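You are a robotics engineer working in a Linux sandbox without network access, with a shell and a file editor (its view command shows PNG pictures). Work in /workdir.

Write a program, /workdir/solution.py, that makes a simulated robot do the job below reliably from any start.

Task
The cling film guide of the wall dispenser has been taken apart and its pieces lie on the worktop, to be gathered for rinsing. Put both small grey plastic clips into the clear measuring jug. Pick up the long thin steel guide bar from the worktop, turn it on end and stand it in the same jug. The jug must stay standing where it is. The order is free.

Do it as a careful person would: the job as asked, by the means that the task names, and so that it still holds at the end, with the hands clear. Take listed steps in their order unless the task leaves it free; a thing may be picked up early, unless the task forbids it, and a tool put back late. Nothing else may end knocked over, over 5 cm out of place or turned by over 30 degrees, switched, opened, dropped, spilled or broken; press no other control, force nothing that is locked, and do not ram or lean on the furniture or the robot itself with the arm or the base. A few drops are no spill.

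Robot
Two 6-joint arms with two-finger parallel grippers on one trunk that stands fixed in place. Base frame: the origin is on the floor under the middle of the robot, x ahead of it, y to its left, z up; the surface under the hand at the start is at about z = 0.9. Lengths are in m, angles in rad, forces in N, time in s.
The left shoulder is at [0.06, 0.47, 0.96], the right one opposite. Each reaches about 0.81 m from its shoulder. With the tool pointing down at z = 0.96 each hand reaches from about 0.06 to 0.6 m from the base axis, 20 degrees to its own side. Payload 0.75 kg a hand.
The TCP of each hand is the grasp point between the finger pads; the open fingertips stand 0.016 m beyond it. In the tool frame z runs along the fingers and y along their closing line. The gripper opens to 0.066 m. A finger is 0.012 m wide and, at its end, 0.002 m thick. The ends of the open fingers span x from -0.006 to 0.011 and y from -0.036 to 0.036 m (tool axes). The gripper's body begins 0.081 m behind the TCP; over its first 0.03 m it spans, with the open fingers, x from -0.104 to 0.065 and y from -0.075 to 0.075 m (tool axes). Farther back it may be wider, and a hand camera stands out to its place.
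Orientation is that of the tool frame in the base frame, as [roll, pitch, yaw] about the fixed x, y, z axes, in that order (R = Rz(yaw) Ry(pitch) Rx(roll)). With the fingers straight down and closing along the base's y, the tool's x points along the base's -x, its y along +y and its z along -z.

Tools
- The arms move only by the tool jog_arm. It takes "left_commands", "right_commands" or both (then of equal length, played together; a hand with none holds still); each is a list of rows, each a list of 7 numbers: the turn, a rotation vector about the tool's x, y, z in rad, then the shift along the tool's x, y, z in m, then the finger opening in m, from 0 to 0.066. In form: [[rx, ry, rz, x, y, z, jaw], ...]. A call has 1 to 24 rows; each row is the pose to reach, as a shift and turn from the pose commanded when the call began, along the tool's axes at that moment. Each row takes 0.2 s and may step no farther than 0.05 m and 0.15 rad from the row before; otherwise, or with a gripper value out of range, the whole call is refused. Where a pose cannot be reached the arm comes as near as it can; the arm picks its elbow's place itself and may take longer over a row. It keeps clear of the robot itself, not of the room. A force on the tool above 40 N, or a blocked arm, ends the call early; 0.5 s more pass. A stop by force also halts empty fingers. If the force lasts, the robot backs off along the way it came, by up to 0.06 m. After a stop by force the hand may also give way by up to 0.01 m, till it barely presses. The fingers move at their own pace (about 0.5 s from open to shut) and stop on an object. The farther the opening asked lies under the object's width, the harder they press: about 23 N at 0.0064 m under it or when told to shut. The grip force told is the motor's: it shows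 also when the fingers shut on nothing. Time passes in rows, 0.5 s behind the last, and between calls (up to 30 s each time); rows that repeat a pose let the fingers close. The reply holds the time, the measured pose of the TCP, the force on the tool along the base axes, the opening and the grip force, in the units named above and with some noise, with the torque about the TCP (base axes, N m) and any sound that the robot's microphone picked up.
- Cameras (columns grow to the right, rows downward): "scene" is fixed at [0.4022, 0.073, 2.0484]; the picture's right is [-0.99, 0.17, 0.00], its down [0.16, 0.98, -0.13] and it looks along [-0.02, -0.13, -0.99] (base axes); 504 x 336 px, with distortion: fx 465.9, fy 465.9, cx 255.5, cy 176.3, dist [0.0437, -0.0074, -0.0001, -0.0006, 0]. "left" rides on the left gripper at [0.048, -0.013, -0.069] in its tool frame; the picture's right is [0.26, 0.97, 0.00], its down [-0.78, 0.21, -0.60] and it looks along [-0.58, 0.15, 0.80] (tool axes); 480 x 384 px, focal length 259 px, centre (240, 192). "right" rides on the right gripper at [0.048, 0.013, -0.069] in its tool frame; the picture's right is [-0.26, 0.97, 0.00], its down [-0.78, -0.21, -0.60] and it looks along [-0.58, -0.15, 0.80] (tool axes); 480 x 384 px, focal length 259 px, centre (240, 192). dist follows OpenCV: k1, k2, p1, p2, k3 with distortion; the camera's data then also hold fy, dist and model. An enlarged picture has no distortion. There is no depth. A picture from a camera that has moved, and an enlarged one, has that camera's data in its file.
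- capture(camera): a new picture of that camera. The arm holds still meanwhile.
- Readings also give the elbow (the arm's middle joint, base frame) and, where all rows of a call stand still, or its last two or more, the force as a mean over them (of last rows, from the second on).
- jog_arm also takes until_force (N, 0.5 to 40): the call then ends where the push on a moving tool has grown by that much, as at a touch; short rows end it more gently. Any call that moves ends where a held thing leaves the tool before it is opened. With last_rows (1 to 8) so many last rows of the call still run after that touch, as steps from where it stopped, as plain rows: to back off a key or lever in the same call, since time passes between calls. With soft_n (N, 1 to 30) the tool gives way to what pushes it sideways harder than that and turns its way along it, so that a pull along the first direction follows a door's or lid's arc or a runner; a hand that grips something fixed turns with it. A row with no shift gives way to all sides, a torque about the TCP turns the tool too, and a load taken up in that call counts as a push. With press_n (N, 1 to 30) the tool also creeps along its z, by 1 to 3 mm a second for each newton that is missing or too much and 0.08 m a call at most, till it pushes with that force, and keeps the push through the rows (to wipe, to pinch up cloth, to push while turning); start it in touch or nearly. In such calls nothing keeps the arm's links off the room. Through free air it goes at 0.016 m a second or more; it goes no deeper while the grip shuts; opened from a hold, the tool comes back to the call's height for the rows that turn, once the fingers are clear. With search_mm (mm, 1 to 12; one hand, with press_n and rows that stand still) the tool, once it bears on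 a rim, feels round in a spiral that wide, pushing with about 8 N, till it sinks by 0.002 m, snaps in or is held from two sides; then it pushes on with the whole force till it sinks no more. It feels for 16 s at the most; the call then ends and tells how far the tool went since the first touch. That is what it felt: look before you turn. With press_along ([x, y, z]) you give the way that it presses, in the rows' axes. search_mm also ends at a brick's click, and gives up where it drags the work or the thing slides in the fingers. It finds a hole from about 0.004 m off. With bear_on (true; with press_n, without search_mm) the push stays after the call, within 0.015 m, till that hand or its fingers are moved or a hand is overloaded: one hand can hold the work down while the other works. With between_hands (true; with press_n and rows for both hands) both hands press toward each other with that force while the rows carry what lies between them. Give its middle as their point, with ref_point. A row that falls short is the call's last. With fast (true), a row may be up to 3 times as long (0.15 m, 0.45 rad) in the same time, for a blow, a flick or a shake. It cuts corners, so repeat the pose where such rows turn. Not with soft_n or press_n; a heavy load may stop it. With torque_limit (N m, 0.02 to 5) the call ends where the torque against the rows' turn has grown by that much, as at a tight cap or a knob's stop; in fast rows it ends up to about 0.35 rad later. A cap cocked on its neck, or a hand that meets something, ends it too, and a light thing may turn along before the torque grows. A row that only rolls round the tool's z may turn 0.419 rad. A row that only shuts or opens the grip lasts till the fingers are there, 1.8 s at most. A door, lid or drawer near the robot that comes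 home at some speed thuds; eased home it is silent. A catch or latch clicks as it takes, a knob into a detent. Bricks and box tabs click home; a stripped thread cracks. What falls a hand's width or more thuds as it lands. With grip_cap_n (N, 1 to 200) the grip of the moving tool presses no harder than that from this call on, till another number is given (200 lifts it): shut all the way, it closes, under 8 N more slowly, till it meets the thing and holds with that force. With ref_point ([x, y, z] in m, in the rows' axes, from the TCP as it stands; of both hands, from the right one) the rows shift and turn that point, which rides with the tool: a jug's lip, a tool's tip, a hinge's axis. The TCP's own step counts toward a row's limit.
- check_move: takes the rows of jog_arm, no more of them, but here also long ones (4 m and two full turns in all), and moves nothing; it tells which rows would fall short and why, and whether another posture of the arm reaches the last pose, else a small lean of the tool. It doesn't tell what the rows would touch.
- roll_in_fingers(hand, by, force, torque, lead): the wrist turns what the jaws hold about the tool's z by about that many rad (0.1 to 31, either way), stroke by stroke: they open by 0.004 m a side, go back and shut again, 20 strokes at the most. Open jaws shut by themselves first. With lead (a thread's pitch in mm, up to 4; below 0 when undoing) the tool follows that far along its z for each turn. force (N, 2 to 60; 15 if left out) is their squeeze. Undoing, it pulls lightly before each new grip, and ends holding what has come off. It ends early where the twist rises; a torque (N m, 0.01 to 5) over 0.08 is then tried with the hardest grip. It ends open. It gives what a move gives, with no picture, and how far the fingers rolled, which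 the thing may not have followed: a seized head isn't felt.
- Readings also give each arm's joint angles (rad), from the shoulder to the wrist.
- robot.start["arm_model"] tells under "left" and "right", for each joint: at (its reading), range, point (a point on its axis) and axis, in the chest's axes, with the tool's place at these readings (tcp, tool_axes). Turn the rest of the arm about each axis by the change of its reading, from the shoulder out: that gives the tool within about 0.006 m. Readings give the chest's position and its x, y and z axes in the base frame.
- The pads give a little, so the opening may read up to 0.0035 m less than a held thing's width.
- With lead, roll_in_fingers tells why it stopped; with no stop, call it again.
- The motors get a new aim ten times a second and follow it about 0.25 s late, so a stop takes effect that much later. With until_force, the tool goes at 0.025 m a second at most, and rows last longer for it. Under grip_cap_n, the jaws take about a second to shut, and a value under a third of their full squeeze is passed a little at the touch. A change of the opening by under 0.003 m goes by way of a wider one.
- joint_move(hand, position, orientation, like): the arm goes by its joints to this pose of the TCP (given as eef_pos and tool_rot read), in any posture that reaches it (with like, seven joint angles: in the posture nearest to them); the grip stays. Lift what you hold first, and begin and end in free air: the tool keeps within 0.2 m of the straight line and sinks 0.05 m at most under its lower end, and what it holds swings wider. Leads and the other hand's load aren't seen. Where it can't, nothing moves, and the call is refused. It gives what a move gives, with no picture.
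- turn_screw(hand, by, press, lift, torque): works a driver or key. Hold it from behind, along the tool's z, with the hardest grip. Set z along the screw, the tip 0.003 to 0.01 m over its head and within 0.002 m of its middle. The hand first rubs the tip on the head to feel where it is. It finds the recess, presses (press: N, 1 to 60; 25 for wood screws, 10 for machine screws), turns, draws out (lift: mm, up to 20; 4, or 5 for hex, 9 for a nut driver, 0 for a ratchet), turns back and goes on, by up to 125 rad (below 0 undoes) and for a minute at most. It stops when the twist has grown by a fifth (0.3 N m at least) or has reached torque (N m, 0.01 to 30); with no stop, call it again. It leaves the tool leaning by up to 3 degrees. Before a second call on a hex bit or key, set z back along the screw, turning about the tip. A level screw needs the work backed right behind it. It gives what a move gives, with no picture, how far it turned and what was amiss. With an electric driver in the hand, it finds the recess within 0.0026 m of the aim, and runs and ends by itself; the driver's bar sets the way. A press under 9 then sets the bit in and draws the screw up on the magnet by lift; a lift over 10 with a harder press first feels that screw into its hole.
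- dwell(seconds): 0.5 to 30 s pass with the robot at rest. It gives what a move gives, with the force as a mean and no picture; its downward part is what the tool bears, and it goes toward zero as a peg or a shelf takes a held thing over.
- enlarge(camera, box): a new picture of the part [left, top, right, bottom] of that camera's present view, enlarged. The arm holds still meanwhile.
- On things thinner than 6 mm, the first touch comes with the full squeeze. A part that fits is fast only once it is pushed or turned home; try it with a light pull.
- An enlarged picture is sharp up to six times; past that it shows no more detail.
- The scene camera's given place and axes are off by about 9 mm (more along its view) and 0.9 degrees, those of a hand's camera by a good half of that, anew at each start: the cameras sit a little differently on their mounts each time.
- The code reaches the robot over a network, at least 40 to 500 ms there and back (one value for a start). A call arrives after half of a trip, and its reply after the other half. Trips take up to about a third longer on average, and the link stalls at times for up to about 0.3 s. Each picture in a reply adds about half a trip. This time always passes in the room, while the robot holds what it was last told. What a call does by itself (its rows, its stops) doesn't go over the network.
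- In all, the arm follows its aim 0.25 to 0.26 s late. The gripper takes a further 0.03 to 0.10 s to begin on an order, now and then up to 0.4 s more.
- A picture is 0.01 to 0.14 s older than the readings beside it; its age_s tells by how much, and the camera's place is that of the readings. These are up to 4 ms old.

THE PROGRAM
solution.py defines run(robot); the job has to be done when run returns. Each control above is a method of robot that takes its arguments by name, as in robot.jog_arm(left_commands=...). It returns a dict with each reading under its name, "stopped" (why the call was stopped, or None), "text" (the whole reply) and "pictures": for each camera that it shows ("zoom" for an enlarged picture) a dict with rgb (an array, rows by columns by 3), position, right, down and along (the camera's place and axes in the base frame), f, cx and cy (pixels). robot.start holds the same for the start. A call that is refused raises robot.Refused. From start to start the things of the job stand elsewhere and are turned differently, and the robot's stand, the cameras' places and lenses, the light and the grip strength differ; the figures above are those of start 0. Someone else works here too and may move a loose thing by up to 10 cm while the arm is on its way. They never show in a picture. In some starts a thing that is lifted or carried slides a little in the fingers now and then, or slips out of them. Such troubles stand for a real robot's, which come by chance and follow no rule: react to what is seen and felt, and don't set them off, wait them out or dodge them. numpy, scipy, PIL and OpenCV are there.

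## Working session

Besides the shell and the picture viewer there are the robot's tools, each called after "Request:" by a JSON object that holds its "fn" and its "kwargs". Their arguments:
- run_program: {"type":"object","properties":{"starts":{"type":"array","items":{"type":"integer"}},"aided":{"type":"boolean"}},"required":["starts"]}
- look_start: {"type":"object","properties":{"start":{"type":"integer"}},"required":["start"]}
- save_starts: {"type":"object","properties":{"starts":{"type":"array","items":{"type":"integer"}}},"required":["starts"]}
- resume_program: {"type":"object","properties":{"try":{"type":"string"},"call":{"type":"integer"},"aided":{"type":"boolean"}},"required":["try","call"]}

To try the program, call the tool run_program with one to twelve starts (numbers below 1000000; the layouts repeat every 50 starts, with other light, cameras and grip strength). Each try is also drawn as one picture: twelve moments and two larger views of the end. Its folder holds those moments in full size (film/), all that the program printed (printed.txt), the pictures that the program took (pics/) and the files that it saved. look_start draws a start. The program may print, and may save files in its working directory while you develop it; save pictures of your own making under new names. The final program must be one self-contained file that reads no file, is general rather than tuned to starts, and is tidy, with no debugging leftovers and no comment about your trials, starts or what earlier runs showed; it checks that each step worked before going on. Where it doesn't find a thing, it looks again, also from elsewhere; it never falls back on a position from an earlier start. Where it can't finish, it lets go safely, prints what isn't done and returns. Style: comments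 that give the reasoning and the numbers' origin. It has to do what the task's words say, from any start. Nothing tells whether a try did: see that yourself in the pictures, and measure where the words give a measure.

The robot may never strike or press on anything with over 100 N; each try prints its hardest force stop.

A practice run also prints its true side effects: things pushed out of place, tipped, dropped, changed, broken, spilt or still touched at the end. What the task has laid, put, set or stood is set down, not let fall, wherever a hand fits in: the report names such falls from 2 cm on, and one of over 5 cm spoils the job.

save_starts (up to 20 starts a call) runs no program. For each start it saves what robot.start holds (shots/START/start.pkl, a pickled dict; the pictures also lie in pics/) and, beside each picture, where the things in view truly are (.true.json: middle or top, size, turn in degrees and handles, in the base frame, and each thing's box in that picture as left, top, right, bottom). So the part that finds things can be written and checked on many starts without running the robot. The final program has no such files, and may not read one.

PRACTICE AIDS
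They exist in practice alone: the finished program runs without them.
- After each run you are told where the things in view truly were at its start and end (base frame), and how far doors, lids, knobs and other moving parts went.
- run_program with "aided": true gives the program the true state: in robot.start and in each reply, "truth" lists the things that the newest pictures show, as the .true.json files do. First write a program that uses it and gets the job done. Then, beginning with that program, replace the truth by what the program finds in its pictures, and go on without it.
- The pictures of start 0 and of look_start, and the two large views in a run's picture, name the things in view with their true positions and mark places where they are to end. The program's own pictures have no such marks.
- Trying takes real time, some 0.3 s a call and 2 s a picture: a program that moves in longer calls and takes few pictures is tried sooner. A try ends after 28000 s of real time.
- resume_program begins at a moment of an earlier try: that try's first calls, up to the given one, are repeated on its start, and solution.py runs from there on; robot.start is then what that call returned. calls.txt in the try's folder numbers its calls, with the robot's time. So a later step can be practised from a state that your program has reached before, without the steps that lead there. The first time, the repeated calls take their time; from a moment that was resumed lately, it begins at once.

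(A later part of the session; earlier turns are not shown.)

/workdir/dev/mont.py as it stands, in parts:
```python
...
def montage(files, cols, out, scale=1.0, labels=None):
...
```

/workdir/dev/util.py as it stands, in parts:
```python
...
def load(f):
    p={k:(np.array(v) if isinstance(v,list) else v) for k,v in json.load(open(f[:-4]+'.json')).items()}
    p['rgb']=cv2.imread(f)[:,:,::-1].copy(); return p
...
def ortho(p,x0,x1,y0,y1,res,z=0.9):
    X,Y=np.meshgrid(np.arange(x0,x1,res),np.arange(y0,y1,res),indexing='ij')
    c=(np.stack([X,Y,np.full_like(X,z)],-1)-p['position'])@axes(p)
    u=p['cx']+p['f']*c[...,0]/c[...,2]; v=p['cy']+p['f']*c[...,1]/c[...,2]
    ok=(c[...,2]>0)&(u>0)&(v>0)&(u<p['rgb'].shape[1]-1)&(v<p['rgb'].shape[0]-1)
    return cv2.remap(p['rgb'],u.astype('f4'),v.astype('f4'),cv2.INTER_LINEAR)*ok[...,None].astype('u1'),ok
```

```bash
cd /workdir && cat src/40_plan.py dev/aided_job.py dev/util.py dev/calls.py dev/mont.py
```

```text
# ---------------------------------------------------------------- planning

class Room:
    """What the hands must keep off."""

    def __init__(self):
        self.jug = None
        self.standing = None                # the bar, once it leans in the jug
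        self.lying = []                     # clips and bar on the worktop
        self.clutter = None                 # distance of points from everything else on it

    def gap(self, points):
        """Least distance of the points from the tall things."""
        gap = 1.0 if self.jug is None else self.jug.gap(points).min()
        if self.standing is not None:       # it may have rolled along the rim
            gap = min(gap, self.standing.gap(points).min() - 0.01)
        if self.clutter is not None:
            gap = min(gap, self.clutter(points).min())
        return gap


def placed(points, pose):
    return pose[0] + points @ pose[1].T


def path_gap(arm, stations, room):
    """Least clearance of the hand, the forearm and the load on a joint path."""
    hand, least = hand_points(max(arm.jaw, 0.02)), 1.0
    for a, b in zip(stations, stations[1:]):
        for q in np.linspace(a, b, 2 + int(np.abs(b - a).max() / 0.06)):
            pose, elbow = arm.forward(q)
            wrist = pose[0] - pose[1][:, 2] * arm.hand
            points = np.vstack([placed(hand, pose), np.linspace(elbow, wrist, 8) - 0.035 * UP])
            if arm.load is not None:
                load = arm.load.carried(pose).points()
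                points = np.vstack([points, load])
                # The load stays off the arm's own links, and short of the robot's camera pole.
                least = min(least, off_segment(load, elbow, wrist).min() - 0.05,
                            off_segment(load, arm.shoulder, elbow).min() - 0.06, load[:, 0].min() - 0.1)
            # The dispenser's open lid hangs over the back of the worktop.
            lid = np.maximum(0.70 - points[:, 0], 1.22 - points[:, 2]).min()
            least = min(least, room.gap(points), points[:, 2].min() - TOP - 0.01, lid)
    return least


def route(arm, goal, room):
    """Joint stations to the goal: straight if that is clear, else by way of a raised arm."""
    start = arm.joints
    need = min(0.025, path_gap(arm, [start, start], room) - 0.003, path_gap(arm, [goal, goal], room) - 0.003)
    options = [[goal]]
    for lift, fold in product((0.15, 0.3, 0.5, 0.8), (0.0, 0.3, -0.25)):
        up = np.array([0, -lift, fold * lift * 2, 0, 0, 0])
        options += [[start + part * (goal - start) + up, goal] for part in (0.5, 0.2, 0.8)]
        options.append([start + up, goal + up, goal])
    best = None
    for stations in options:
        if any(arm.solve(arm.forward(q)[0], 0.008) is None for q in stations[:-1]):
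            continue
        gap = path_gap(arm, [start] + stations, room)
        if gap >= need:
            return stations
        if best is None or gap > best[0]:
            best = gap, stations
    if best[0] < min(need, 0.008):
        raise Setback("no clear way for the %s arm" % arm.name)
    return best[1]


class Grasp:
    """A way to take a lying thing from above, given relative to the thing.

    yaw: of the tool's x against the thing's axis; pitch: lean of the tool toward its x;
    roll: lean toward one finger; offset: of the grip from the thing's middle, along its axis.
    """

    def __init__(self, yaw, pitch, roll, offset, jaw):
        self.yaw, self.pitch, self.roll, self.offset, self.jaw = yaw, pitch, roll, offset, jaw
        self.cost = 0.0

    def pose(self, thing):
        axes = frame(-UP, heading(bearing(thing.axis) + self.yaw)) @ turn(0, self.roll) @ turn(1, -self.pitch)
        return thing.middle + thing.axis * self.offset - axes @ PAD, axes

    def way_in(self, thing):
        """Poses from which the hand looks at the thing, from afar and from close by, and the grip."""
        grip = self.pose(thing)
        return [shifted(grip, -0.08 * grip[1][:, 2] + 0.01 * UP), shifted(grip, 0.027 * UP), grip]


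def rate_grasp(arm, grasp, thing, room):
    """Add the cost of tight spots to a grasp; returns its joint angles, or None if it won't do."""
    poses = grasp.way_in(thing)
    chain = arm.solve_all(poses)
    if chain is None:
        return None
    hand = hand_points(grasp.jaw)
    gap = min(room.gap(placed(hand, pose)) for pose in poses)
    body = placed(hand[hand[:, 2] < -0.03], poses[-1])
    if gap < 0.004 or body[:, 2].min() < TOP + 0.016:
        return None
    fingers = placed(hand[hand[:, 2] > -0.03], poses[-1])
    beside = min([other.gap(fingers).min() for other in room.lying if other is not thing], default=1.0)
    grasp.cost += 150 * max(0, 0.03 - gap) + 400 * max(0, 0.007 - beside)
    return chain


def clip_grasps(arm, clip, room):
    """The grasps of a clip that this arm can make, the best first.

    Best is across the tube with the tool upright.  Leaning along the tube does little harm; a
    lean toward one finger lifts the other off the tube, and an askew grip must turn the clip.
    """
    found = []
    for quarter, skew, pitch, roll in product(range(4), (0, -18, 18), (0, 12, 24, 33, -12, -22), (0, -10, 10)):
        endwise = quarter % 2
        grasp = Grasp((90 * quarter + skew) * DEG, pitch * DEG, roll * DEG, 0.0, 0.048 if endwise else 0.034)
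        grasp.cost = 2.5 * endwise + abs(skew) / 15 + (pitch / 24) ** 2 + abs(roll) / 10
        chain = rate_grasp(arm, grasp, clip, room)
        if chain is not None:
            grasp.cost += 0.15 * abs(chain[0][5])
            found.append(grasp)
    return sorted(found, key=lambda grasp: grasp.cost)


def clip_release(arm, room):
    """The cost and the poses over and in the jug's mouth for letting a clip go, or None.

    The hand is wider than the jug, so only the fingers fit in: as deep as leaves 0.015 m all
    round, which covers the errors of the jug's place and of the hand's.  The farther the jug,
    the more the tool must lean, and the less deep it gets.
    """
    jug, hand, best = room.jug, hand_points(0.03), None
    outward = bearing(jug.foot - arm.shoulder)
    for side, lean, spin, past in product((0, -20, 20), range(10, 86, 5), (0, 140, -140), (0.012, 0.0, -0.015)):
        way = heading(outward + side * DEG)
        axes = frame(way * np.sin(lean * DEG) - UP * np.cos(lean * DEG), -way) @ turn(2, spin * DEG)
        at_rim = (jug.foot + way * past + UP * JUG_HEIGHT - axes @ PAD, axes)
        for height in np.arange(0.05, -0.07, -0.005):
            pose, over = shifted(at_rim, height * UP), shifted(at_rim, max(height + 0.01, 0.03) * UP)
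            if arm.solve_all([over, pose]) is None:
                continue
            if room.gap(placed(hand, pose)) < 0.015:
                break
            cost = 30 * height + 600 * max(0, height - 0.012) + abs(side) / 200 + abs(spin) / 500 + 10 * abs(past)
            if best is None or cost < best[0]:
                best = cost, over, pose
    return best


def bar_way(jug, held, azimuth, spin):
    """Poses that stand the held bar in the jug: beside it, over it, in it, and on the floor.

    `held` is the bar in the tool frame, its axis from foot to top.  The bar ends leaning toward
    `azimuth`, with the hand turned round it by `spin` from its lower side.  Left alone it comes
    to rest at 33 degrees, its foot at the far wall; it is brought to 25, with the foot 0.018 m
    past the middle, which keeps a good centimetre from wall and rim and leaves it under a
    centimetre to sink.
    """
    side = heading(azimuth)
    in_tool = frame(held.axis, np.array([0.0, 0.0, -1.0]))
    poses = []
    for out, height, lean in ((0.075, JUG_HEIGHT + 0.04, 20), (0.0, JUG_HEIGHT + 0.035, 20),
                              (0.0, JUG_HEIGHT - 0.03, 20), (-0.016, 0.04, 22),
                              (-0.018, JUG_FLOOR + 0.003, 25)):
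        axes = frame(side * np.sin(lean * DEG) + UP * np.cos(lean * DEG), side) @ turn(2, spin) @ in_tool.T
        poses.append((jug.foot + side * out + UP * height - axes @ held.ends()[0], axes))
    return poses


def backed_off(pose):
    """Where the open fingers are clear of a bar that has sunk 0.03 m in between them."""
    return shifted(pose, -0.085 * pose[1][:, 2] + 0.01 * UP)


def bar_stand(arm, held, room, near):
    """The cost, azimuth and spin of the best way to stand the bar in the jug, or None."""
    hand, best = hand_points(0.045), None
    inward = bearing(arm.shoulder - room.jug.foot)
    for side, spin in product((0, -20, 20, -40, 40, -60, 60), (0, -15, 15, -30, 30)):
        poses = bar_way(room.jug, held, inward + side * DEG, spin * DEG)
        poses.append(backed_off(poses[-1]))
        chain = arm.solve_all(poses)
        if chain is None:
            continue
        points = np.vstack([placed(hand, pose) for pose in poses[3:]])
        gap = min(room.gap(points), points[:, 2].min() - TOP - 0.02)
        cost = (abs(spin) / 20 + abs(side) / 60 + 150 * max(0, 0.025 - gap)
                + 0.3 * np.abs(chain[0] - near)[3:].sum() + 4 * max(0, 0.55 - min(q[4] for q in chain)))
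        if gap > 0.008 and (best is None or cost < best[0]):
            best = cost, inward + side * DEG, spin * DEG
    return best


def upright(held):
    """The held bar with its axis from foot to top; the top is on the hand camera's side."""
    return Rod(held.middle, held.axis * np.sign(held.axis[0]), held.length, held.radius)


def bar_grasps(arm, bar, room):
    """The grasps of the bar that this arm can make, the best first.

    The tool leans toward the bar's future top: the bar's lean in the jug then leaves the hand
    about level, clear of jug and worktop.  The grip is a little above the middle, so that the
    bar hangs foot down and the fingers stay well over the rim.
    """
    found = []
    for end, pitch, roll, offset in product((1, -1), (25, 32, 15), (0, -8, 8, -15, 15), (0.03, 0.05, 0.075)):
        grasp = Grasp(0.0 if end > 0 else np.pi, pitch * DEG, roll * DEG, end * offset, 0.034)
        grasp.cost = abs(pitch - 25) / 15 + (roll / 10) ** 2 + (offset - 0.03) * 50
        if rate_grasp(arm, grasp, bar, room) is not None:
            found.append(grasp)
    return sorted(found, key=lambda grasp: grasp.cost)


class Log:
    def __init__(s,robot):
        s.r=robot; s.start=robot.start; s.Refused=robot.Refused; s.log=[('start',{},s.strip(robot.start),'')]; s.tag=''; s.truth={}
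    def strip(s,r):
        d=dict(r); d['pictures']={c:{k:v for k,v in p.items() if k!='rgb'} for c,p in r.get('pictures',{}).items()}; return d
    def __getattr__(s,n):
        f=getattr(s.r,n)
        def g(**k):
            r=f(**k); s.log.append((n,k,s.strip(r),s.tag)); s.last=r; return r
        return g
    def save(s):
        import pickle; pickle.dump(s.log,open('log.pkl','wb'))
NOTES=[]
def note(*a): NOTES.append(' '.join(str(x) for x in a))
def proj(p,X):
    d=np.asarray(X)-p['position']; z=d@p['along']
    return np.array([p['cx']+p['f']*(d@p['right'])/z, p['cy']+p['f']*(d@p['down'])/z])
def zoom(robot,X,k):
    u=proj(robot.start['pictures']['scene'],X); w,h=252/k,168/k
    u=np.clip(u,[w,h],[504-w,336-h])
    return robot.enlarge(camera='scene',box=[int(u[0]-w),int(u[1]-h),int(u[0]+w),int(u[1]+h)])
def parse(T):
    jug=bar=None; clips=[]
    for o in T:
        y=np.radians(o.get('yaw',0)); c=np.array(o['centre'])
        if o['name']=='measuring jug': jug=Jug(c-0.0137*heading(y),y)
        if o['name']=='guide bar': bar=bar_at(c,y)
        if o['name']=='film clip': clips.append(clip_at(c+0.0038*heading(y-np.pi/2),y))
    return jug,bar,clips
def run(robot):
    robot=Log(robot)
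    try: main(robot)
    except Setback as e: note('SETBACK',e); print(e)
    finally: robot.save(); open('notes.txt','w').write('\n'.join(NOTES))
def main(robot):
    arms=[Arm(robot,n) for n in('left','right')]; room=Room(); sc=robot.start['pictures']['scene']
    robot.tag='survey'; T={}
    P=np.array([proj(sc,[x,y,.9]) for x in np.linspace(.22,.74,12) for y in np.linspace(-.36,.36,12)])
    for i,j in product(range(3),range(3)):
        b=[168*i,112*j,168*i+168,112*j+112]
        if np.any((P>b[:2]).all(1)&(P<b[2:]).all(1)):
            for o in robot.enlarge(camera='scene',box=b)['truth']: T[o['name'],tuple(o['centre'])]=o
    note('clips seen',sum(k[0]=='film clip' for k in T))
    room.jug,bar,clips=parse(T.values()); room.lying=clips+[bar]
    for a in arms:
        s=np.sign(a.shoulder[1]); t=70*DEG
        R=frame(np.array([0,-s*np.sin(t),-np.cos(t)]),-UP); tip=np.array([0.42,np.clip(sc['position'][1]+s*0.1,-0.2,0.2)*0+s*max(0.1,s*sc['position'][1]+0.03),1.13])
        a.jaw=0; a.swing(route(a,a.solve((tip-R@TIP,R)),room)); robot.tag='tip '+a.name; zoom(robot,tip,4)
        a.jaw=JAW_OPEN; a.swing(route(a,a.home,room))
    def take(a,g,th,kind):
        a.jaw=g.jaw; w=g.way_in(th)
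        a.swing(route(a,a.solve(w[0]),room)); a.settle(w[0],0.005)
        for k in range(2):
            robot.tag='%s%d %s'%(kind,k,a.name); r=robot.capture(camera=a.name); _,b,c=parse(r['truth'])
            new=b if kind=='bar' else min(c,key=lambda c:np.linalg.norm(c.middle-th.middle),default=None)
            if new is not None and np.linalg.norm(new.middle-th.middle)>0.004:
                note('MOVED',kind,k,np.round(th.middle,3),np.round(new.middle,3)); raise KeyError(new)
            if k==0: a.settle(w[1],0.003)
        t=a.touch_down(w[2][0][2]-0.012); note('touch',kind,t,np.round(1000*(a.pose[0]-w[2][0]),1))
        robot.tag='%s2 %s'%(kind,a.name); robot.capture(camera=a.name)
        a.line(shifted(a.pose,0.002*UP)); a.grip(0); note('width',a.width)
        if a.width<0.005: raise Setback('missed')
        a.load=th.in_tool(w[2]); room.lying.remove(th)
        a.line(w[0],0.5); robot.tag='%s3 %s'%(kind,a.name); robot.capture(camera=a.name)
    todo=list(clips)
    while todo:
        c=todo.pop(0); opts=[]
        for a in arms:
            rel=clip_release(a,room); G=clip_grasps(a,c,room)
            if rel and G: opts.append((G[0].cost+rel[0],a,G[0],rel[1:]))
        if not opts: note('NO PLAN clip',c.middle); continue
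        _,a,g,rel=min(opts,key=lambda o:o[0]); note('clip',a.name,np.round(np.degrees([g.yaw,g.pitch,g.roll])),round(g.cost,2),'release',np.round(rel[1][0],3),np.round(rel[1][1][:,2],2))
        for b in arms:
            if b is not a and np.abs(b.joints-b.home).max()>0.1: b.swing(route(b,b.home,room))
        try: take(a,g,c,'clip')
        except KeyError as e:
            room.lying.remove(c); room.lying.append(e.args[0]); todo.insert(0,e.args[0]); a.line(g.way_in(c)[0]); continue
        a.swing(route(a,a.solve(rel[0]),room)); a.settle(rel[0],0.004)
        robot.tag='overjug '+a.name; j=parse(zoom(robot,room.jug.foot,3)['truth'])[0]
        if j and np.linalg.norm(j.foot-room.jug.foot)>0.005:
            note('JUG MOVED',room.jug.foot,j.foot); room.jug=j; rel=clip_release(a,room)[1:]; a.line(rel[0])
        a.settle(rel[1],0.004,0.4); a.load=None; a.grip(a.width+0.012); a.line(rel[0],0.6)
        a.swing(route(a,a.home,room)); robot.tag='injug'; zoom(robot,room.jug.foot,4)
    for rep in range(3):
        opts=[]
        for a in arms:
            for g in bar_grasps(a,bar,room)[:8]:
                st=bar_stand(a,upright(bar.in_tool(g.pose(bar))),room,a.solve(g.pose(bar)))
                if st: opts.append((g.cost+st[0],a,g,st))
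        if not opts: note('NO PLAN bar'); return
        _,a,g,st=min(opts,key=lambda o:o[0]); note('bar',a.name,np.round(np.degrees([g.yaw,g.pitch,g.roll])),g.offset,round(g.cost,2),round(st[0],2),np.round(np.degrees([st[1]-bearing(a.shoulder-room.jug.foot),st[2]])))
        try: take(a,g,bar,'bar'); break
        except KeyError as e:
            room.lying.remove(bar); a.line(g.way_in(bar)[0]); bar=e.args[0]; room.lying.append(bar)
    a.load=upright(a.load); W=bar_way(room.jug,a.load,st[1],st[2])
    def look(t):
        robot.tag=t+' '+a.name; m=a.load.carried(a.pose); r=zoom(robot,m.middle-0.06*m.axis,2)
        for o in r['truth']:
            if o['name']=='guide bar':
                ti,y=np.radians([o['tilt'],o['yaw']]); u=heading(y)*abs(np.cos(ti))+UP*abs(np.sin(ti)); u2=u*[-1,-1,1]
                u=u if u@m.axis>u2@m.axis else u2
                note(t,'mid err',np.round(1000*(o['centre']-m.middle)),'foot err',np.round(1000*(o['centre']-u*BAR_LENGTH/2-m.ends()[0])),'deg',round(np.degrees(np.arccos(min(1,u@m.axis))),1))
        robot.capture(camera=a.name)
    rt=route(a,a.solve(W[0]),room); note('route',len(rt),round(path_gap(a,[a.joints]+rt,room),3))
    a.swing(rt,0.8); a.settle(W[0],0.005); look('beside')
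    a.settle(W[1],0.004,0.6); look('over')
    a.line(W[2],0.6); a.settle(W[3],0.004,0.5)
    a.settle(shifted(W[4],0.022*UP),0.004,0.4); t=a.touch_down(W[4][0][2]-0.02); note('floor',t,np.round(1000*(a.pose[0]-W[4][0]),1)); look('floor')
    room.standing=a.load.carried(a.pose); a.load=None; a.grip(0.018); a.grip(0.045); a.line(backed_off(a.pose),0.3)
    a.swing(route(a,a.home,room)); robot.tag='end'; r=zoom(robot,room.jug.foot+0.1*UP,2)
    note([(o['name'],o['centre'],o['tilt']) for o in r['truth'] if o['name'] in('guide bar','measuring jug','film clip')])
import json, cv2, numpy as np, glob, os, pickle
from scipy.spatial.transform import Rotation as Rot
def load(f):
    p={k:(np.array(v) if isinstance(v,list) else v) for k,v in json.load(open(f[:-4]+'.json')).items()}
    p['rgb']=cv2.imread(f)[:,:,::-1].copy(); return p
def axes(p): return np.column_stack([p['right'],p['down'],p['along']])
def onplane(p,uv,z):
    uv=np.atleast_2d(uv); d=np.column_stack([(uv[:,0]-p['cx'])/p['f'],(uv[:,1]-p['cy'])/p['f'],np.ones(len(uv))])@axes(p).T
    return p['position']+d*((z-p['position'][2])/d[:,2])[:,None]
def ortho(p,x0,x1,y0,y1,res,z=0.9):
    X,Y=np.meshgrid(np.arange(x0,x1,res),np.arange(y0,y1,res),indexing='ij')
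    c=(np.stack([X,Y,np.full_like(X,z)],-1)-p['position'])@axes(p)
    u=p['cx']+p['f']*c[...,0]/c[...,2]; v=p['cy']+p['f']*c[...,1]/c[...,2]
    ok=(c[...,2]>0)&(u>0)&(v>0)&(u<p['rgb'].shape[1]-1)&(v<p['rgb'].shape[0]-1)
    return cv2.remap(p['rgb'],u.astype('f4'),v.astype('f4'),cv2.INTER_LINEAR)*ok[...,None].astype('u1'),ok
import pickle,sys,numpy as np
L=pickle.load(open(f'runs/{sys.argv[1]}/log.pkl','rb')); a,b=int(sys.argv[2]),int(sys.argv[3])
for i,(n,k,r,tag) in list(enumerate(L))[a:b]:
    if n=='jog_arm':
        h='left' if 'left_commands' in k else 'right'; rows=k[h+'_commands']
        print(i,h[0],len(rows),np.round(np.array(rows[-1][3:])*1000,1).tolist(),r[h+'_eef_pos'],r[h+'_ft_force'],r[h+'_gripper_width'],(r['stopped'] or '')[:110],[l[:90] for l in r['text'].split('\n') if 'heard' in l or 'reach' in l] or '')
    else: print(i,n,tag)
import sys, cv2, numpy as np
def montage(files, cols, out, scale=1.0, labels=None):
    ims=[cv2.imread(f) if isinstance(f,str) else f for f in files]
    h=max(i.shape[0] for i in ims); w=max(i.shape[1] for i in ims)
    rows=(len(ims)+cols-1)//cols
    M=np.zeros((rows*h,cols*w,3),np.uint8)
    for k,i in enumerate(ims):
        i=i.copy()
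        if labels: cv2.putText(i,str(labels[k]),(4,16),0,0.55,(0,0,255),2)
        M[(k//cols)*h:(k//cols)*h+i.shape[0],(k%cols)*w:(k%cols)*w+i.shape[1]]=i
    if scale!=1: M=cv2.resize(M,None,fx=scale,fy=scale,interpolation=cv2.INTER_AREA if scale<1 else cv2.INTER_CUBIC)
    cv2.imwrite(out,M)
if __name__=='__main__':
    import os
    montage(sys.argv[4:],int(sys.argv[2]),sys.argv[1],float(sys.argv[3]),[os.path.basename(f)[:-4] for f in sys.argv[4:]])
```

```bash
cd /workdir && ls runs/010_start1 runs/010_start1/pics | head -120; python -c "
import pickle
L=pickle.load(open('runs/010_start1/log.pkl','rb'))
for i,(n,k,r,t) in enumerate(L):
    if r.get('pictures'): print(i,n,t,list(r['pictures']), k if n!='jog_arm' else '')
print(L[0][2].keys())
print(L[0][2]['pictures']['scene'])
"; cat runs/010_start1/calls.txt | head -40
```

```text
runs/010_start1:
calls.txt
film
film.png
log.pkl
notes.txt
pics
printed.txt
solution.py

runs/010_start1/pics:
000_left.json
000_left.png
000_right.json
000_right.png
000_scene.json
000_scene.png
001_zoom.json
001_zoom.png
002_zoom.json
002_zoom.png
003_zoom.json
003_zoom.png
004_zoom.json
004_zoom.png
005_zoom.json
005_zoom.png
006_zoom.json
006_zoom.png
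007_zoom.json
007_zoom.png
008_zoom.json
008_zoom.png
011_zoom.json
011_zoom.png
015_zoom.json
015_zoom.png
020_right.json
020_right.png
023_right.json
023_right.png
027_right.json
027_right.png
032_right.json
032_right.png
035_zoom.json
035_zoom.png
045_zoom.json
045_zoom.png
049_right.json
049_right.png
051_right.json
051_right.png
057_right.json
057_right.png
062_right.json
062_right.png
066_zoom.json
066_zoom.png
075_zoom.json
075_zoom.png
079_right.json
079_right.png
082_right.json
082_right.png
087_right.json
087_right.png
092_right.json
092_right.png
097_zoom.json
097_zoom.png
098_right.json
098_right.png
102_zoom.json
102_zoom.png
103_right.json
103_right.png
116_zoom.json
116_zoom.png
117_right.json
117_right.png
124_zoom.json
124_zoom.png
0 start  ['scene', 'right', 'left'] {}
1 enlarge survey ['zoom'] {'camera': 'scene', 'box': [0, 0, 168, 112]}
2 enlarge survey ['zoom'] {'camera': 'scene', 'box': [0, 112, 168, 224]}
3 enlarge survey ['zoom'] {'camera': 'scene', 'box': [168, 0, 336, 112]}
4 enlarge survey ['zoom'] {'camera': 'scene', 'box': [168, 112, 336, 224]}
5 enlarge survey ['zoom'] {'camera': 'scene', 'box': [168, 224, 336, 336]}
6 enlarge survey ['zoom'] {'camera': 'scene', 'box': [336, 0, 504, 112]}
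7 enlarge survey ['zoom'] {'camera': 'scene', 'box': [336, 112, 504, 224]}
8 enlarge survey ['zoom'] {'camera': 'scene', 'box': [336, 224, 504, 336]}
10 enlarge tip left ['zoom'] {'camera': 'scene', 'box': [174, 12, 300, 96]}
13 enlarge tip right ['zoom'] {'camera': 'scene', 'box': [288, 137, 414, 221]}
17 capture clip0 right ['right'] {'camera': 'right'}
20 capture clip1 right ['right'] {'camera': 'right'}
23 capture clip2 right ['right'] {'camera': 'right'}
27 capture clip3 right ['right'] {'camera': 'right'}
30 enlarge overjug right ['zoom'] {'camera': 'scene', 'box': [249, 97, 417, 209]}
38 enlarge injug ['zoom'] {'camera': 'scene', 'box': [270, 111, 396, 195]}
41 capture clip0 right ['right'] {'camera': 'right'}
43 capture clip1 right ['right'] {'camera': 'right'}
48 capture clip2 right ['right'] {'camera': 'right'}
52 capture clip3 right ['right'] {'camera': 'right'}
55 enlarge overjug right ['zoom'] {'camera': 'scene', 'box': [249, 97, 417, 209]}
62 enlarge injug ['zoom'] {'camera': 'scene', 'box': [270, 111, 396, 195]}
65 capture bar0 right ['right'] {'camera': 'right'}
68 capture bar1 right ['right'] {'camera': 'right'}
72 capture bar2 right ['right'] {'camera': 'right'}
76 capture bar3 right ['right'] {'camera': 'right'}
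80 enlarge beside right ['zoom'] {'camera': 'scene', 'box': [244, 101, 496, 269]}
81 capture beside right ['right'] {'camera': 'right'}
84 enlarge over right ['zoom'] {'camera': 'scene', 'box': [238, 60, 490, 228]}
85 capture over right ['right'] {'camera': 'right'}
96 enlarge floor right ['zoom'] {'camera': 'scene', 'box': [216, 75, 468, 243]}
97 capture floor right ['right'] {'camera': 'right'}
102 enlarge end ['zoom'] {'camera': 'scene', 'box': [215, 60, 467, 228]}
dict_keys(['stopped', 'text', 'time', 'left_eef_pos', 'left_tool_rot', 'left_ft_force', 'left_torque', 'left_gripper_width', 'left_grip_force', 'left_joint angles', 'left_elbow', 'right_eef_pos', 'right_tool_rot', 'right_ft_force', 'right_torque', 'right_gripper_width', 'right_grip_force', 'right_joint angles', 'right_elbow', 'chest position', 'chest axes', 'truth', 'pictures', 'arm_model'])
{'position': array([ 0.2037, -0.2046,  2.0152]), 'right': array([ 0.7563, -0.6542,  0.    ]), 'down': array([-0.6477, -0.7488, -0.1407]), 'along': array([ 0.092 ,  0.1064, -0.9901]), 'f': 465.9, 'cx': 255.5, 'cy': 176.3, 'fy': 465.9, 'dist': array([ 0.0437, -0.0074, -0.0001, -0.0006,  0.    ]), 'model': 'radial', 'age_s': 0.086}
1 0.1 s enlarge
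2 0.4 s enlarge
3 0.7 s enlarge
4 0.9 s enlarge
5 1.2 s enlarge
6 1.5 s enlarge
7 1.7 s enlarge
8 2.0 s enlarge
9 6.6 s jog_arm
10 6.8 s enlarge
11 11.4 s jog_arm
12 16.1 s jog_arm
13 16.2 s enlarge
14 21.0 s jog_arm
15 26.7 s jog_arm
16 27.6 s jog_arm
17 27.8 s capture
18 29.0 s jog_arm
19 29.9 s jog_arm
20 30.0 s capture
21 32.4 s jog_arm
22 34.7 s jog_arm
23 34.9 s capture
24 35.8 s jog_arm
25 37.4 s jog_arm
26 39.4 s jog_arm
27 39.6 s capture
28 42.8 s jog_arm
29 43.7 s jog_arm
30 43.8 s enlarge
31 45.8 s jog_arm
32 46.7 s jog_arm
33 47.6 s jog_arm
34 48.5 s jog_arm
35 50.0 s jog_arm
36 51.7 s jog_arm
37 55.2 s jog_arm
38 55.3 s enlarge
39 59.7 s jog_arm
40 60.6 s jog_arm
```

```bash
cd /workdir && cat >> dev/util.py <<'EOF'
def run_pics(run):
    """list of (index, tag, picture dict with rgb, reply, last arm reply)"""
    L=pickle.load(open(f'/workdir/runs/{run}/log.pkl','rb'))
    files=sorted(f for f in glob.glob(f'/workdir/runs/{run}/pics/*.png') if not os.path.basename(f).startswith('000'))
    out=[]; k=0; last=L[0][2]
    for i,(n,kw,r,tag) in enumerate(L):
        if 'left_eef_pos' in r: last=r
        if i==0: continue
        for c,p in r.get('pictures',{}).items():
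            p=dict(p); p['file']=files[k]; k+=1
            p['rgb']=cv2.imread(p['file'])[:,:,::-1].copy()
            out.append((i,tag,p,r,last))
    return L,out
EOF
python - <<'EOF'
import sys; sys.path.insert(0,'dev')
from util import *; from mont import montage
ims=[];lab=[]
for run in ['010_start1','010_start3','010_start9']:
    L,P=run_pics(run)
    for i,t,p,r,l in P:
        if t.startswith('clip'): ims.append(p['file']); lab.append(run[4:]+' '+t)
montage(ims[:4]+ims[8:12]+ims[16:20],4,'dev/m.png',1,lab[:4]+lab[8:12]+lab[16:20])
EOF
```

```text
(no output)
```

View /workdir/dev/m.png

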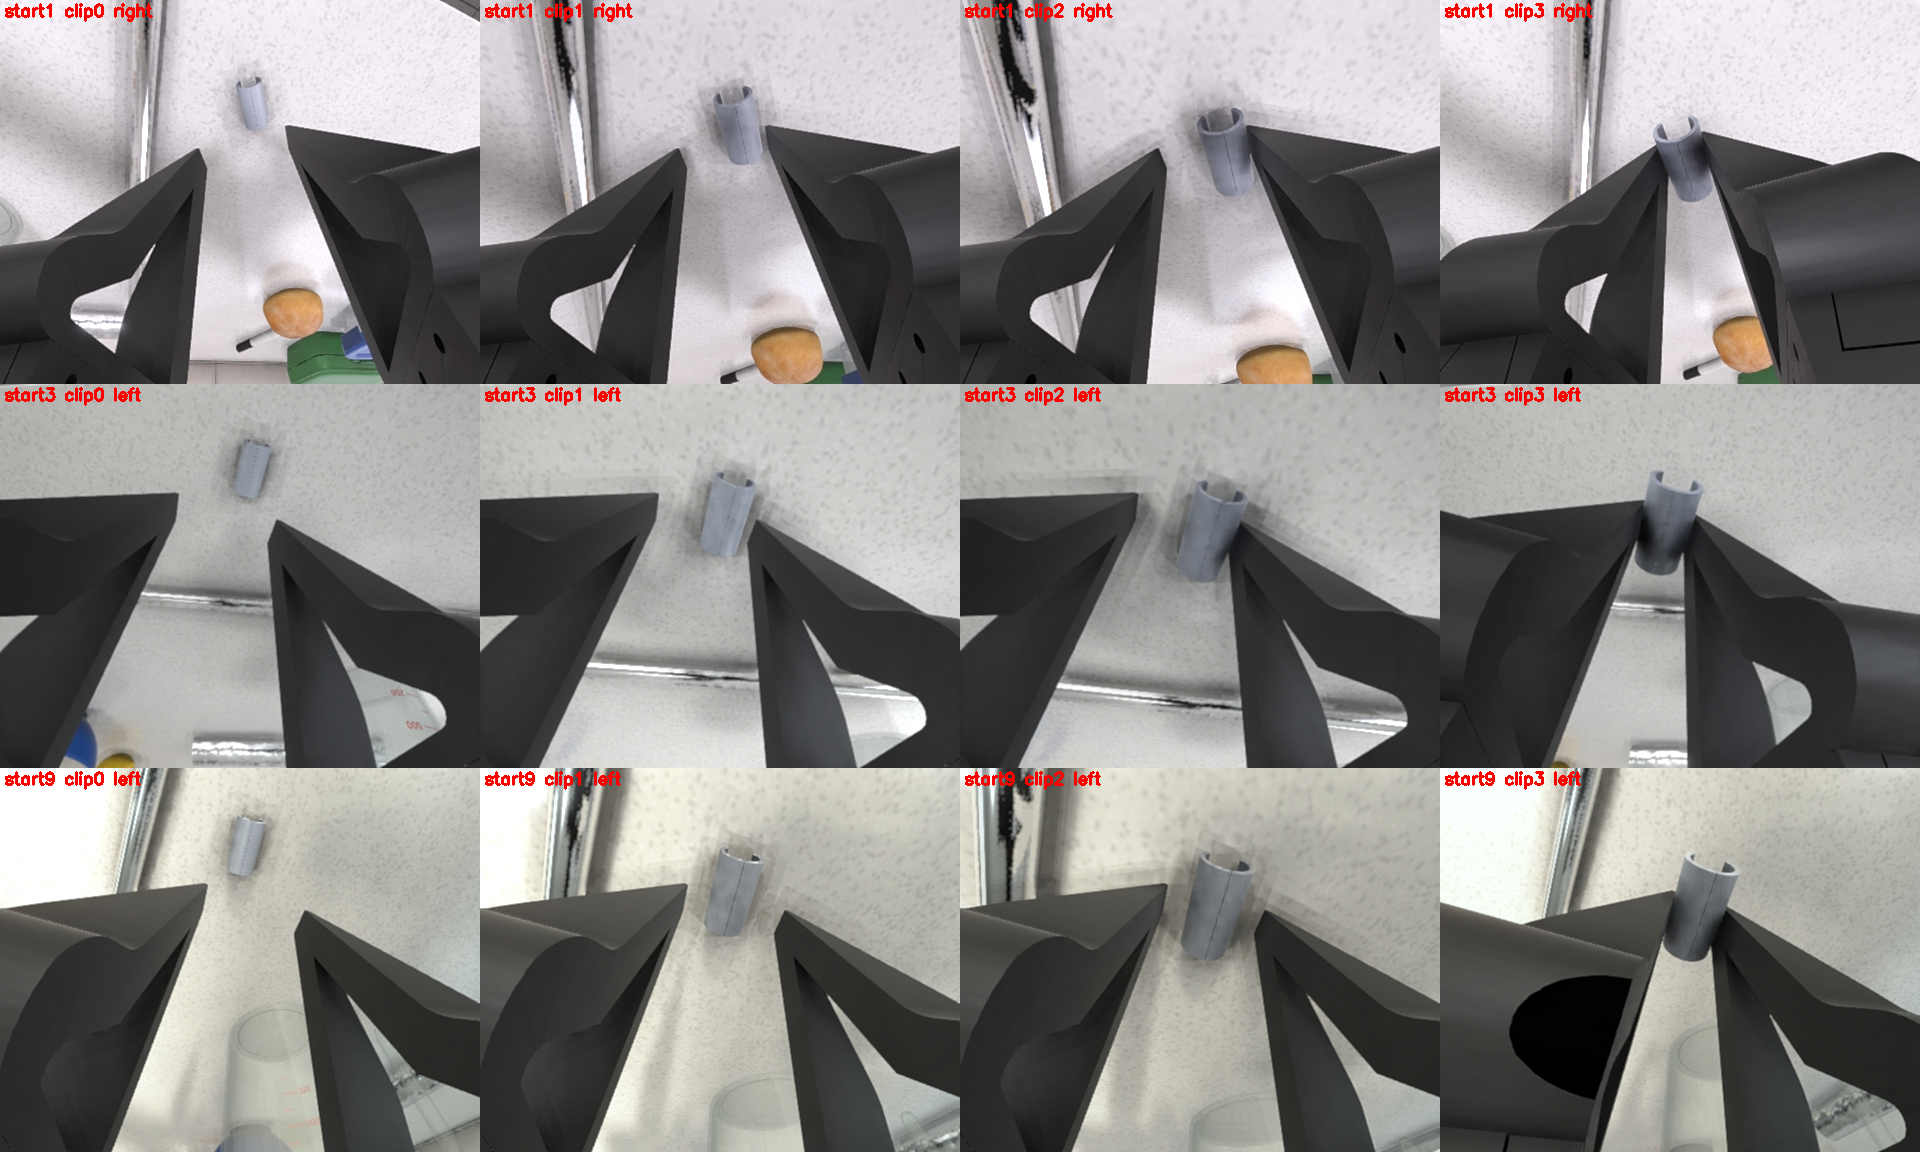

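```bash
cd /workdir && python - <<'EOF'
import sys; sys.path.insert(0,'dev')
from util import *; from mont import montage
ims=[];lab=[]
for run in ['010_start1','010_start2','010_start3','010_start9']:
    L,P=run_pics(run)
    for i,t,p,r,l in P:
        if t.startswith('bar'): ims.append(p['file']); lab.append(run[4:]+' '+t)
print(lab)
montage(ims,4,'dev/m.png',0.9,lab)
ims=[];lab=[]
for run in ['010_start1','010_start2','010_start3','010_start9']:
    L,P=run_pics(run)
    for i,t,p,r,l in P:
        if t.split()[0] in('beside','over','floor','end') and 'zoom' in p['file']: ims.append(p['file']); lab.append(run[4:]+' '+t)
montage(ims,4,'dev/m0.png',0.95,lab)
EOF
```

```text
['start1 bar0 right', 'start1 bar1 right', 'start1 bar2 right', 'start1 bar3 right', 'start2 bar0 right', 'start2 bar0 right', 'start2 bar1 right', 'start2 bar2 right', 'start2 bar3 right', 'start3 bar0 right', 'start3 bar1 right', 'start3 bar2 right', 'start3 bar3 right', 'start9 bar0 right', 'start9 bar1 right', 'start9 bar2 right', 'start9 bar3 right']
```

View /workdir/dev/m.png

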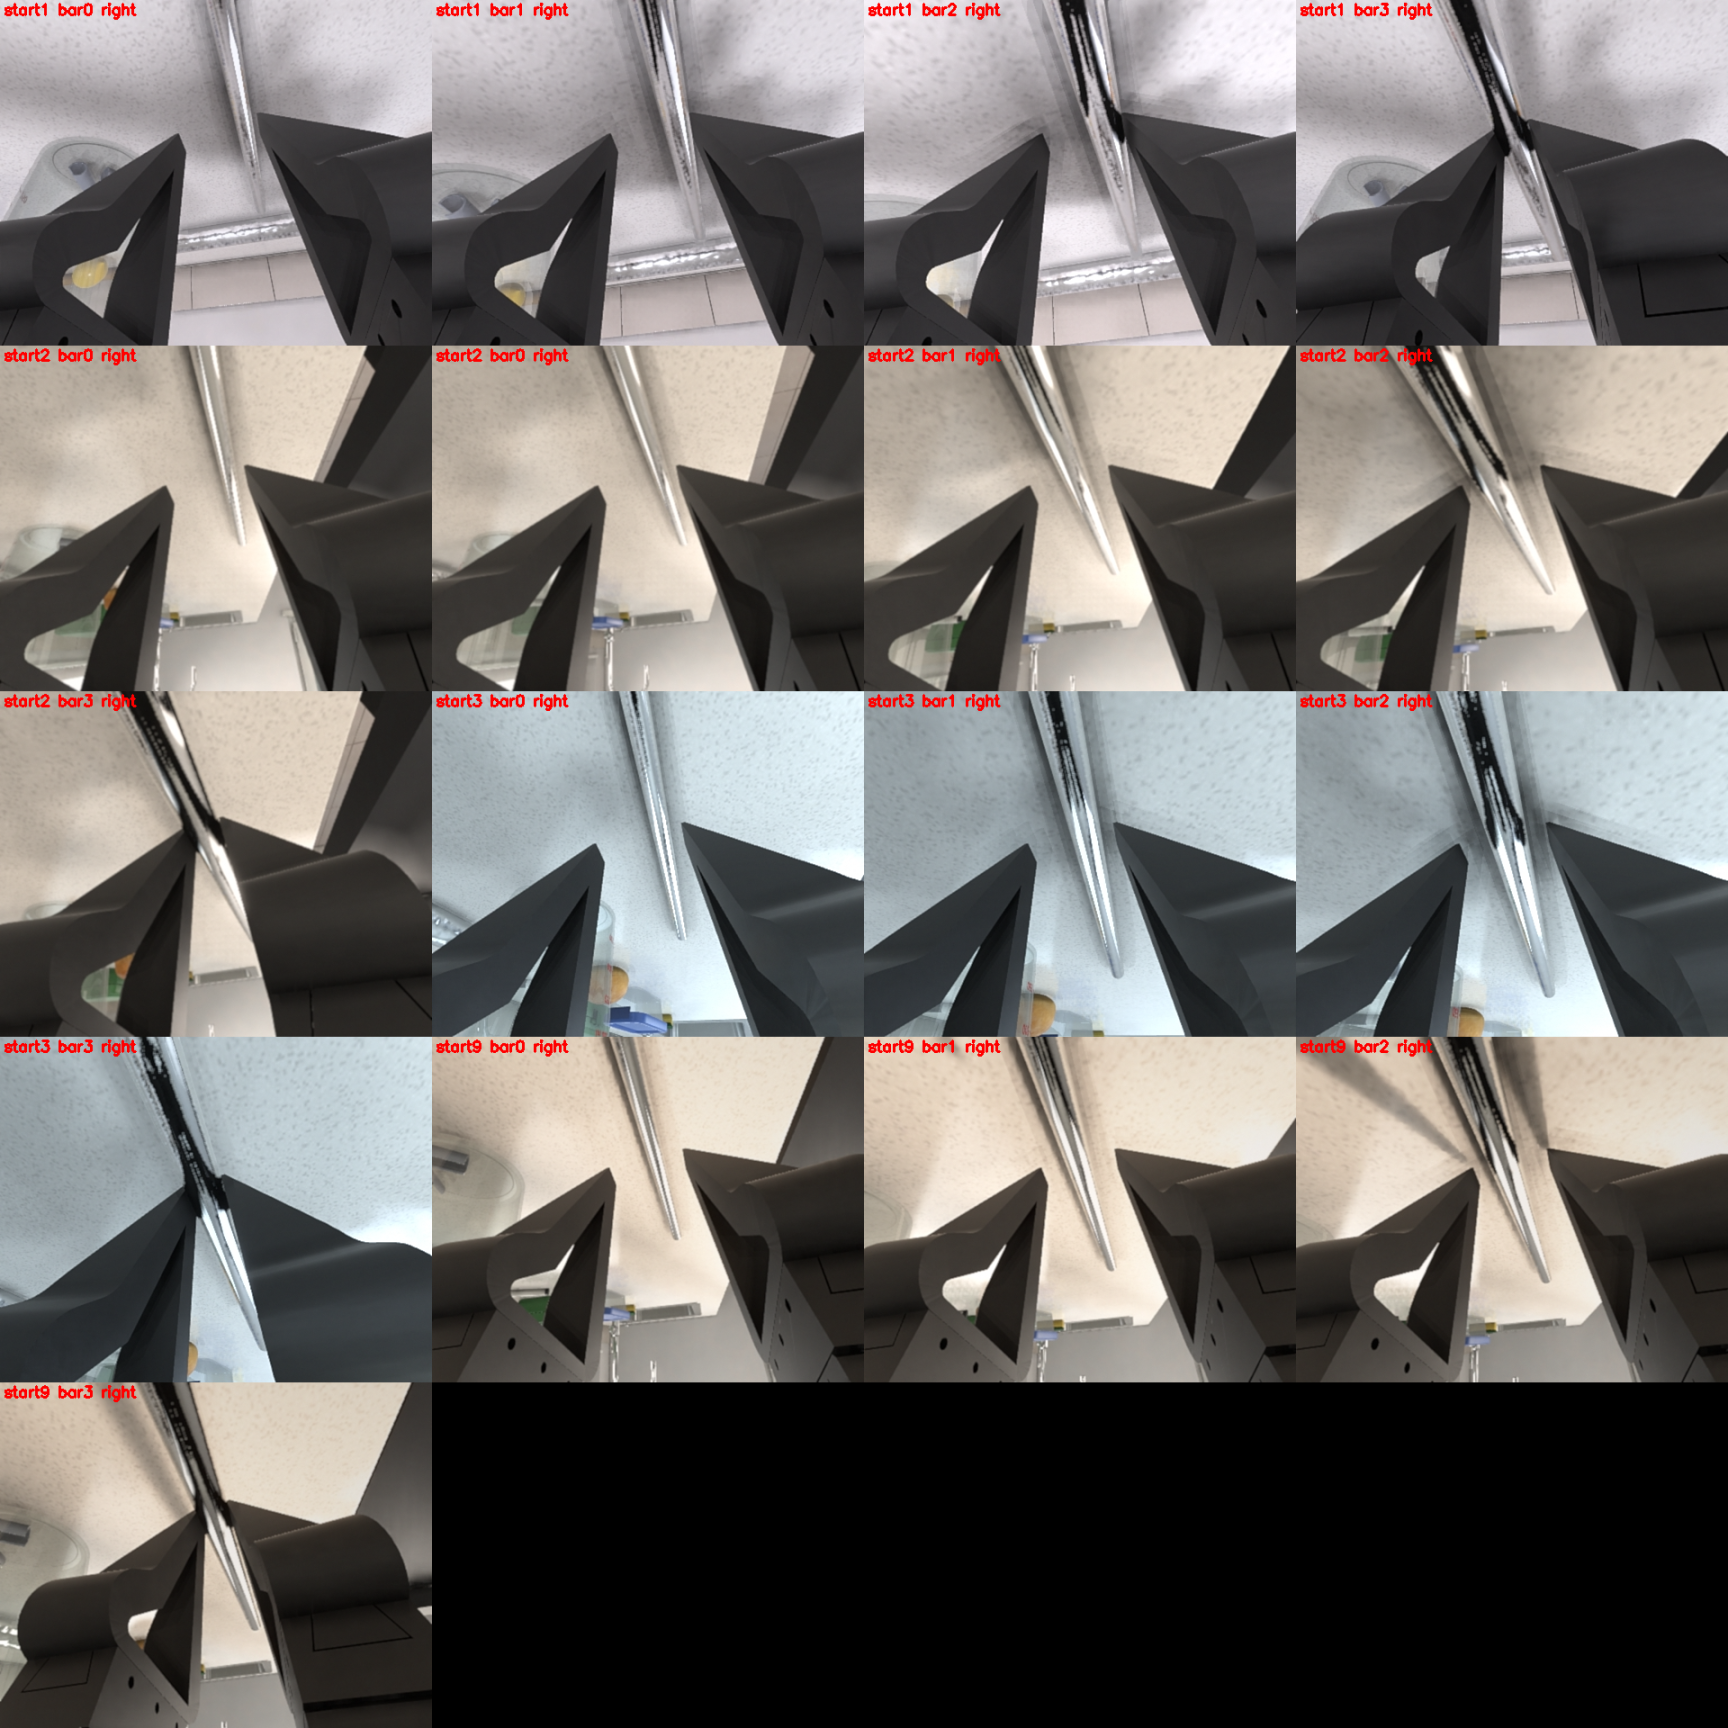

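View /workdir/dev/m0.png

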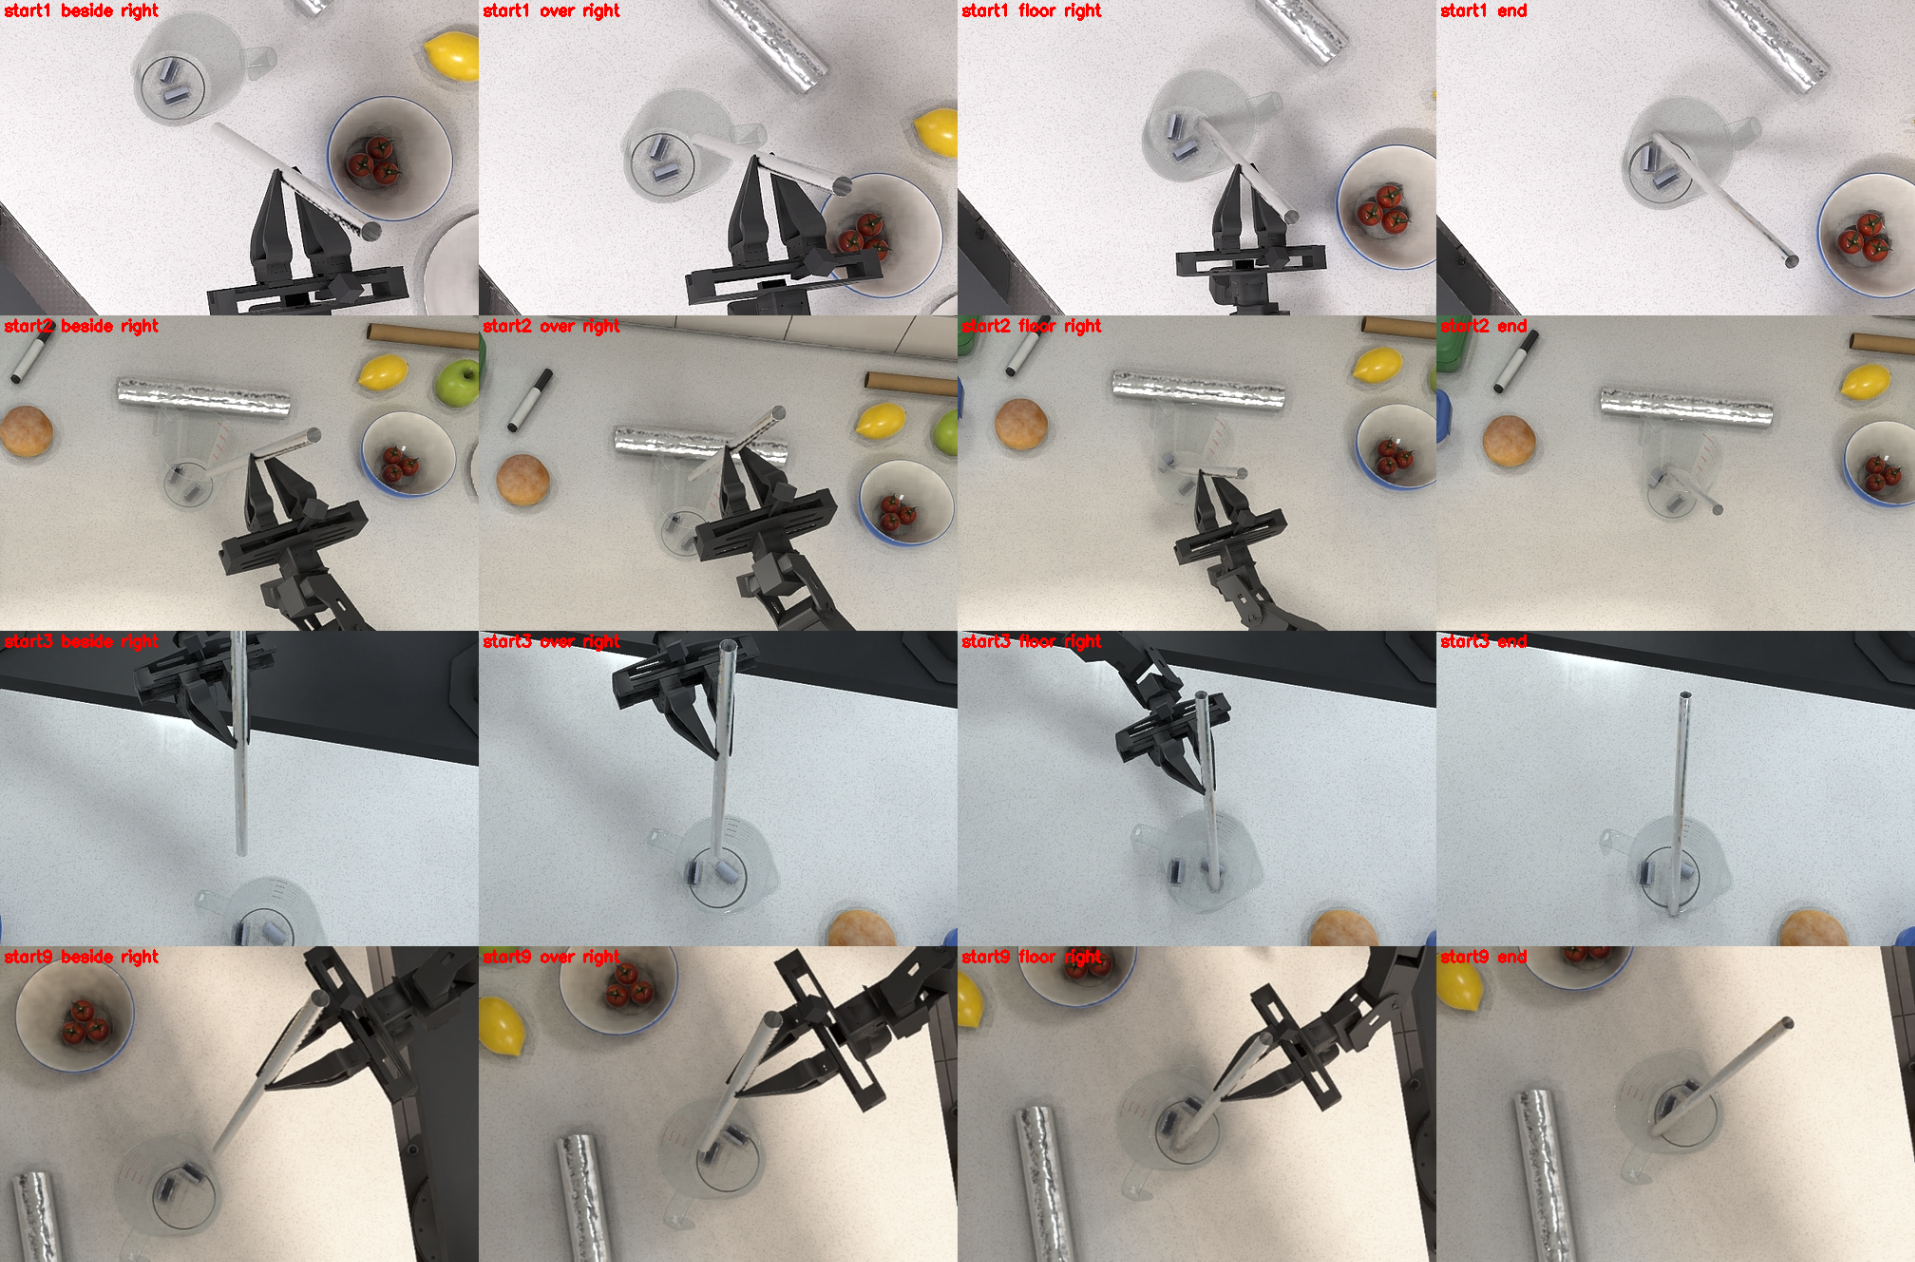

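```bash
cd /workdir && python - <<'EOF'
import sys; sys.path.insert(0,'dev')
from util import *; from mont import montage
ims=[];lab=[]
for run in ['010_start1','010_start2','010_start3','007_start4','010_start6','010_start7','010_start9','007_start10']:
    L,P=run_pics(run); acc=None
    for i,t,p,r,l in P:
        if t=='survey':
            o,ok=ortho(p,0.12,0.92,-0.48,0.48,0.001)
            if acc is None: acc=np.zeros_like(o)
            acc[ok]=o[ok]
    ims.append(acc[::-1,::-1,::-1].copy()); lab.append(run)
montage(ims,3,'dev/m.png',0.66,lab)
EOF
```

```text
(no output)
```

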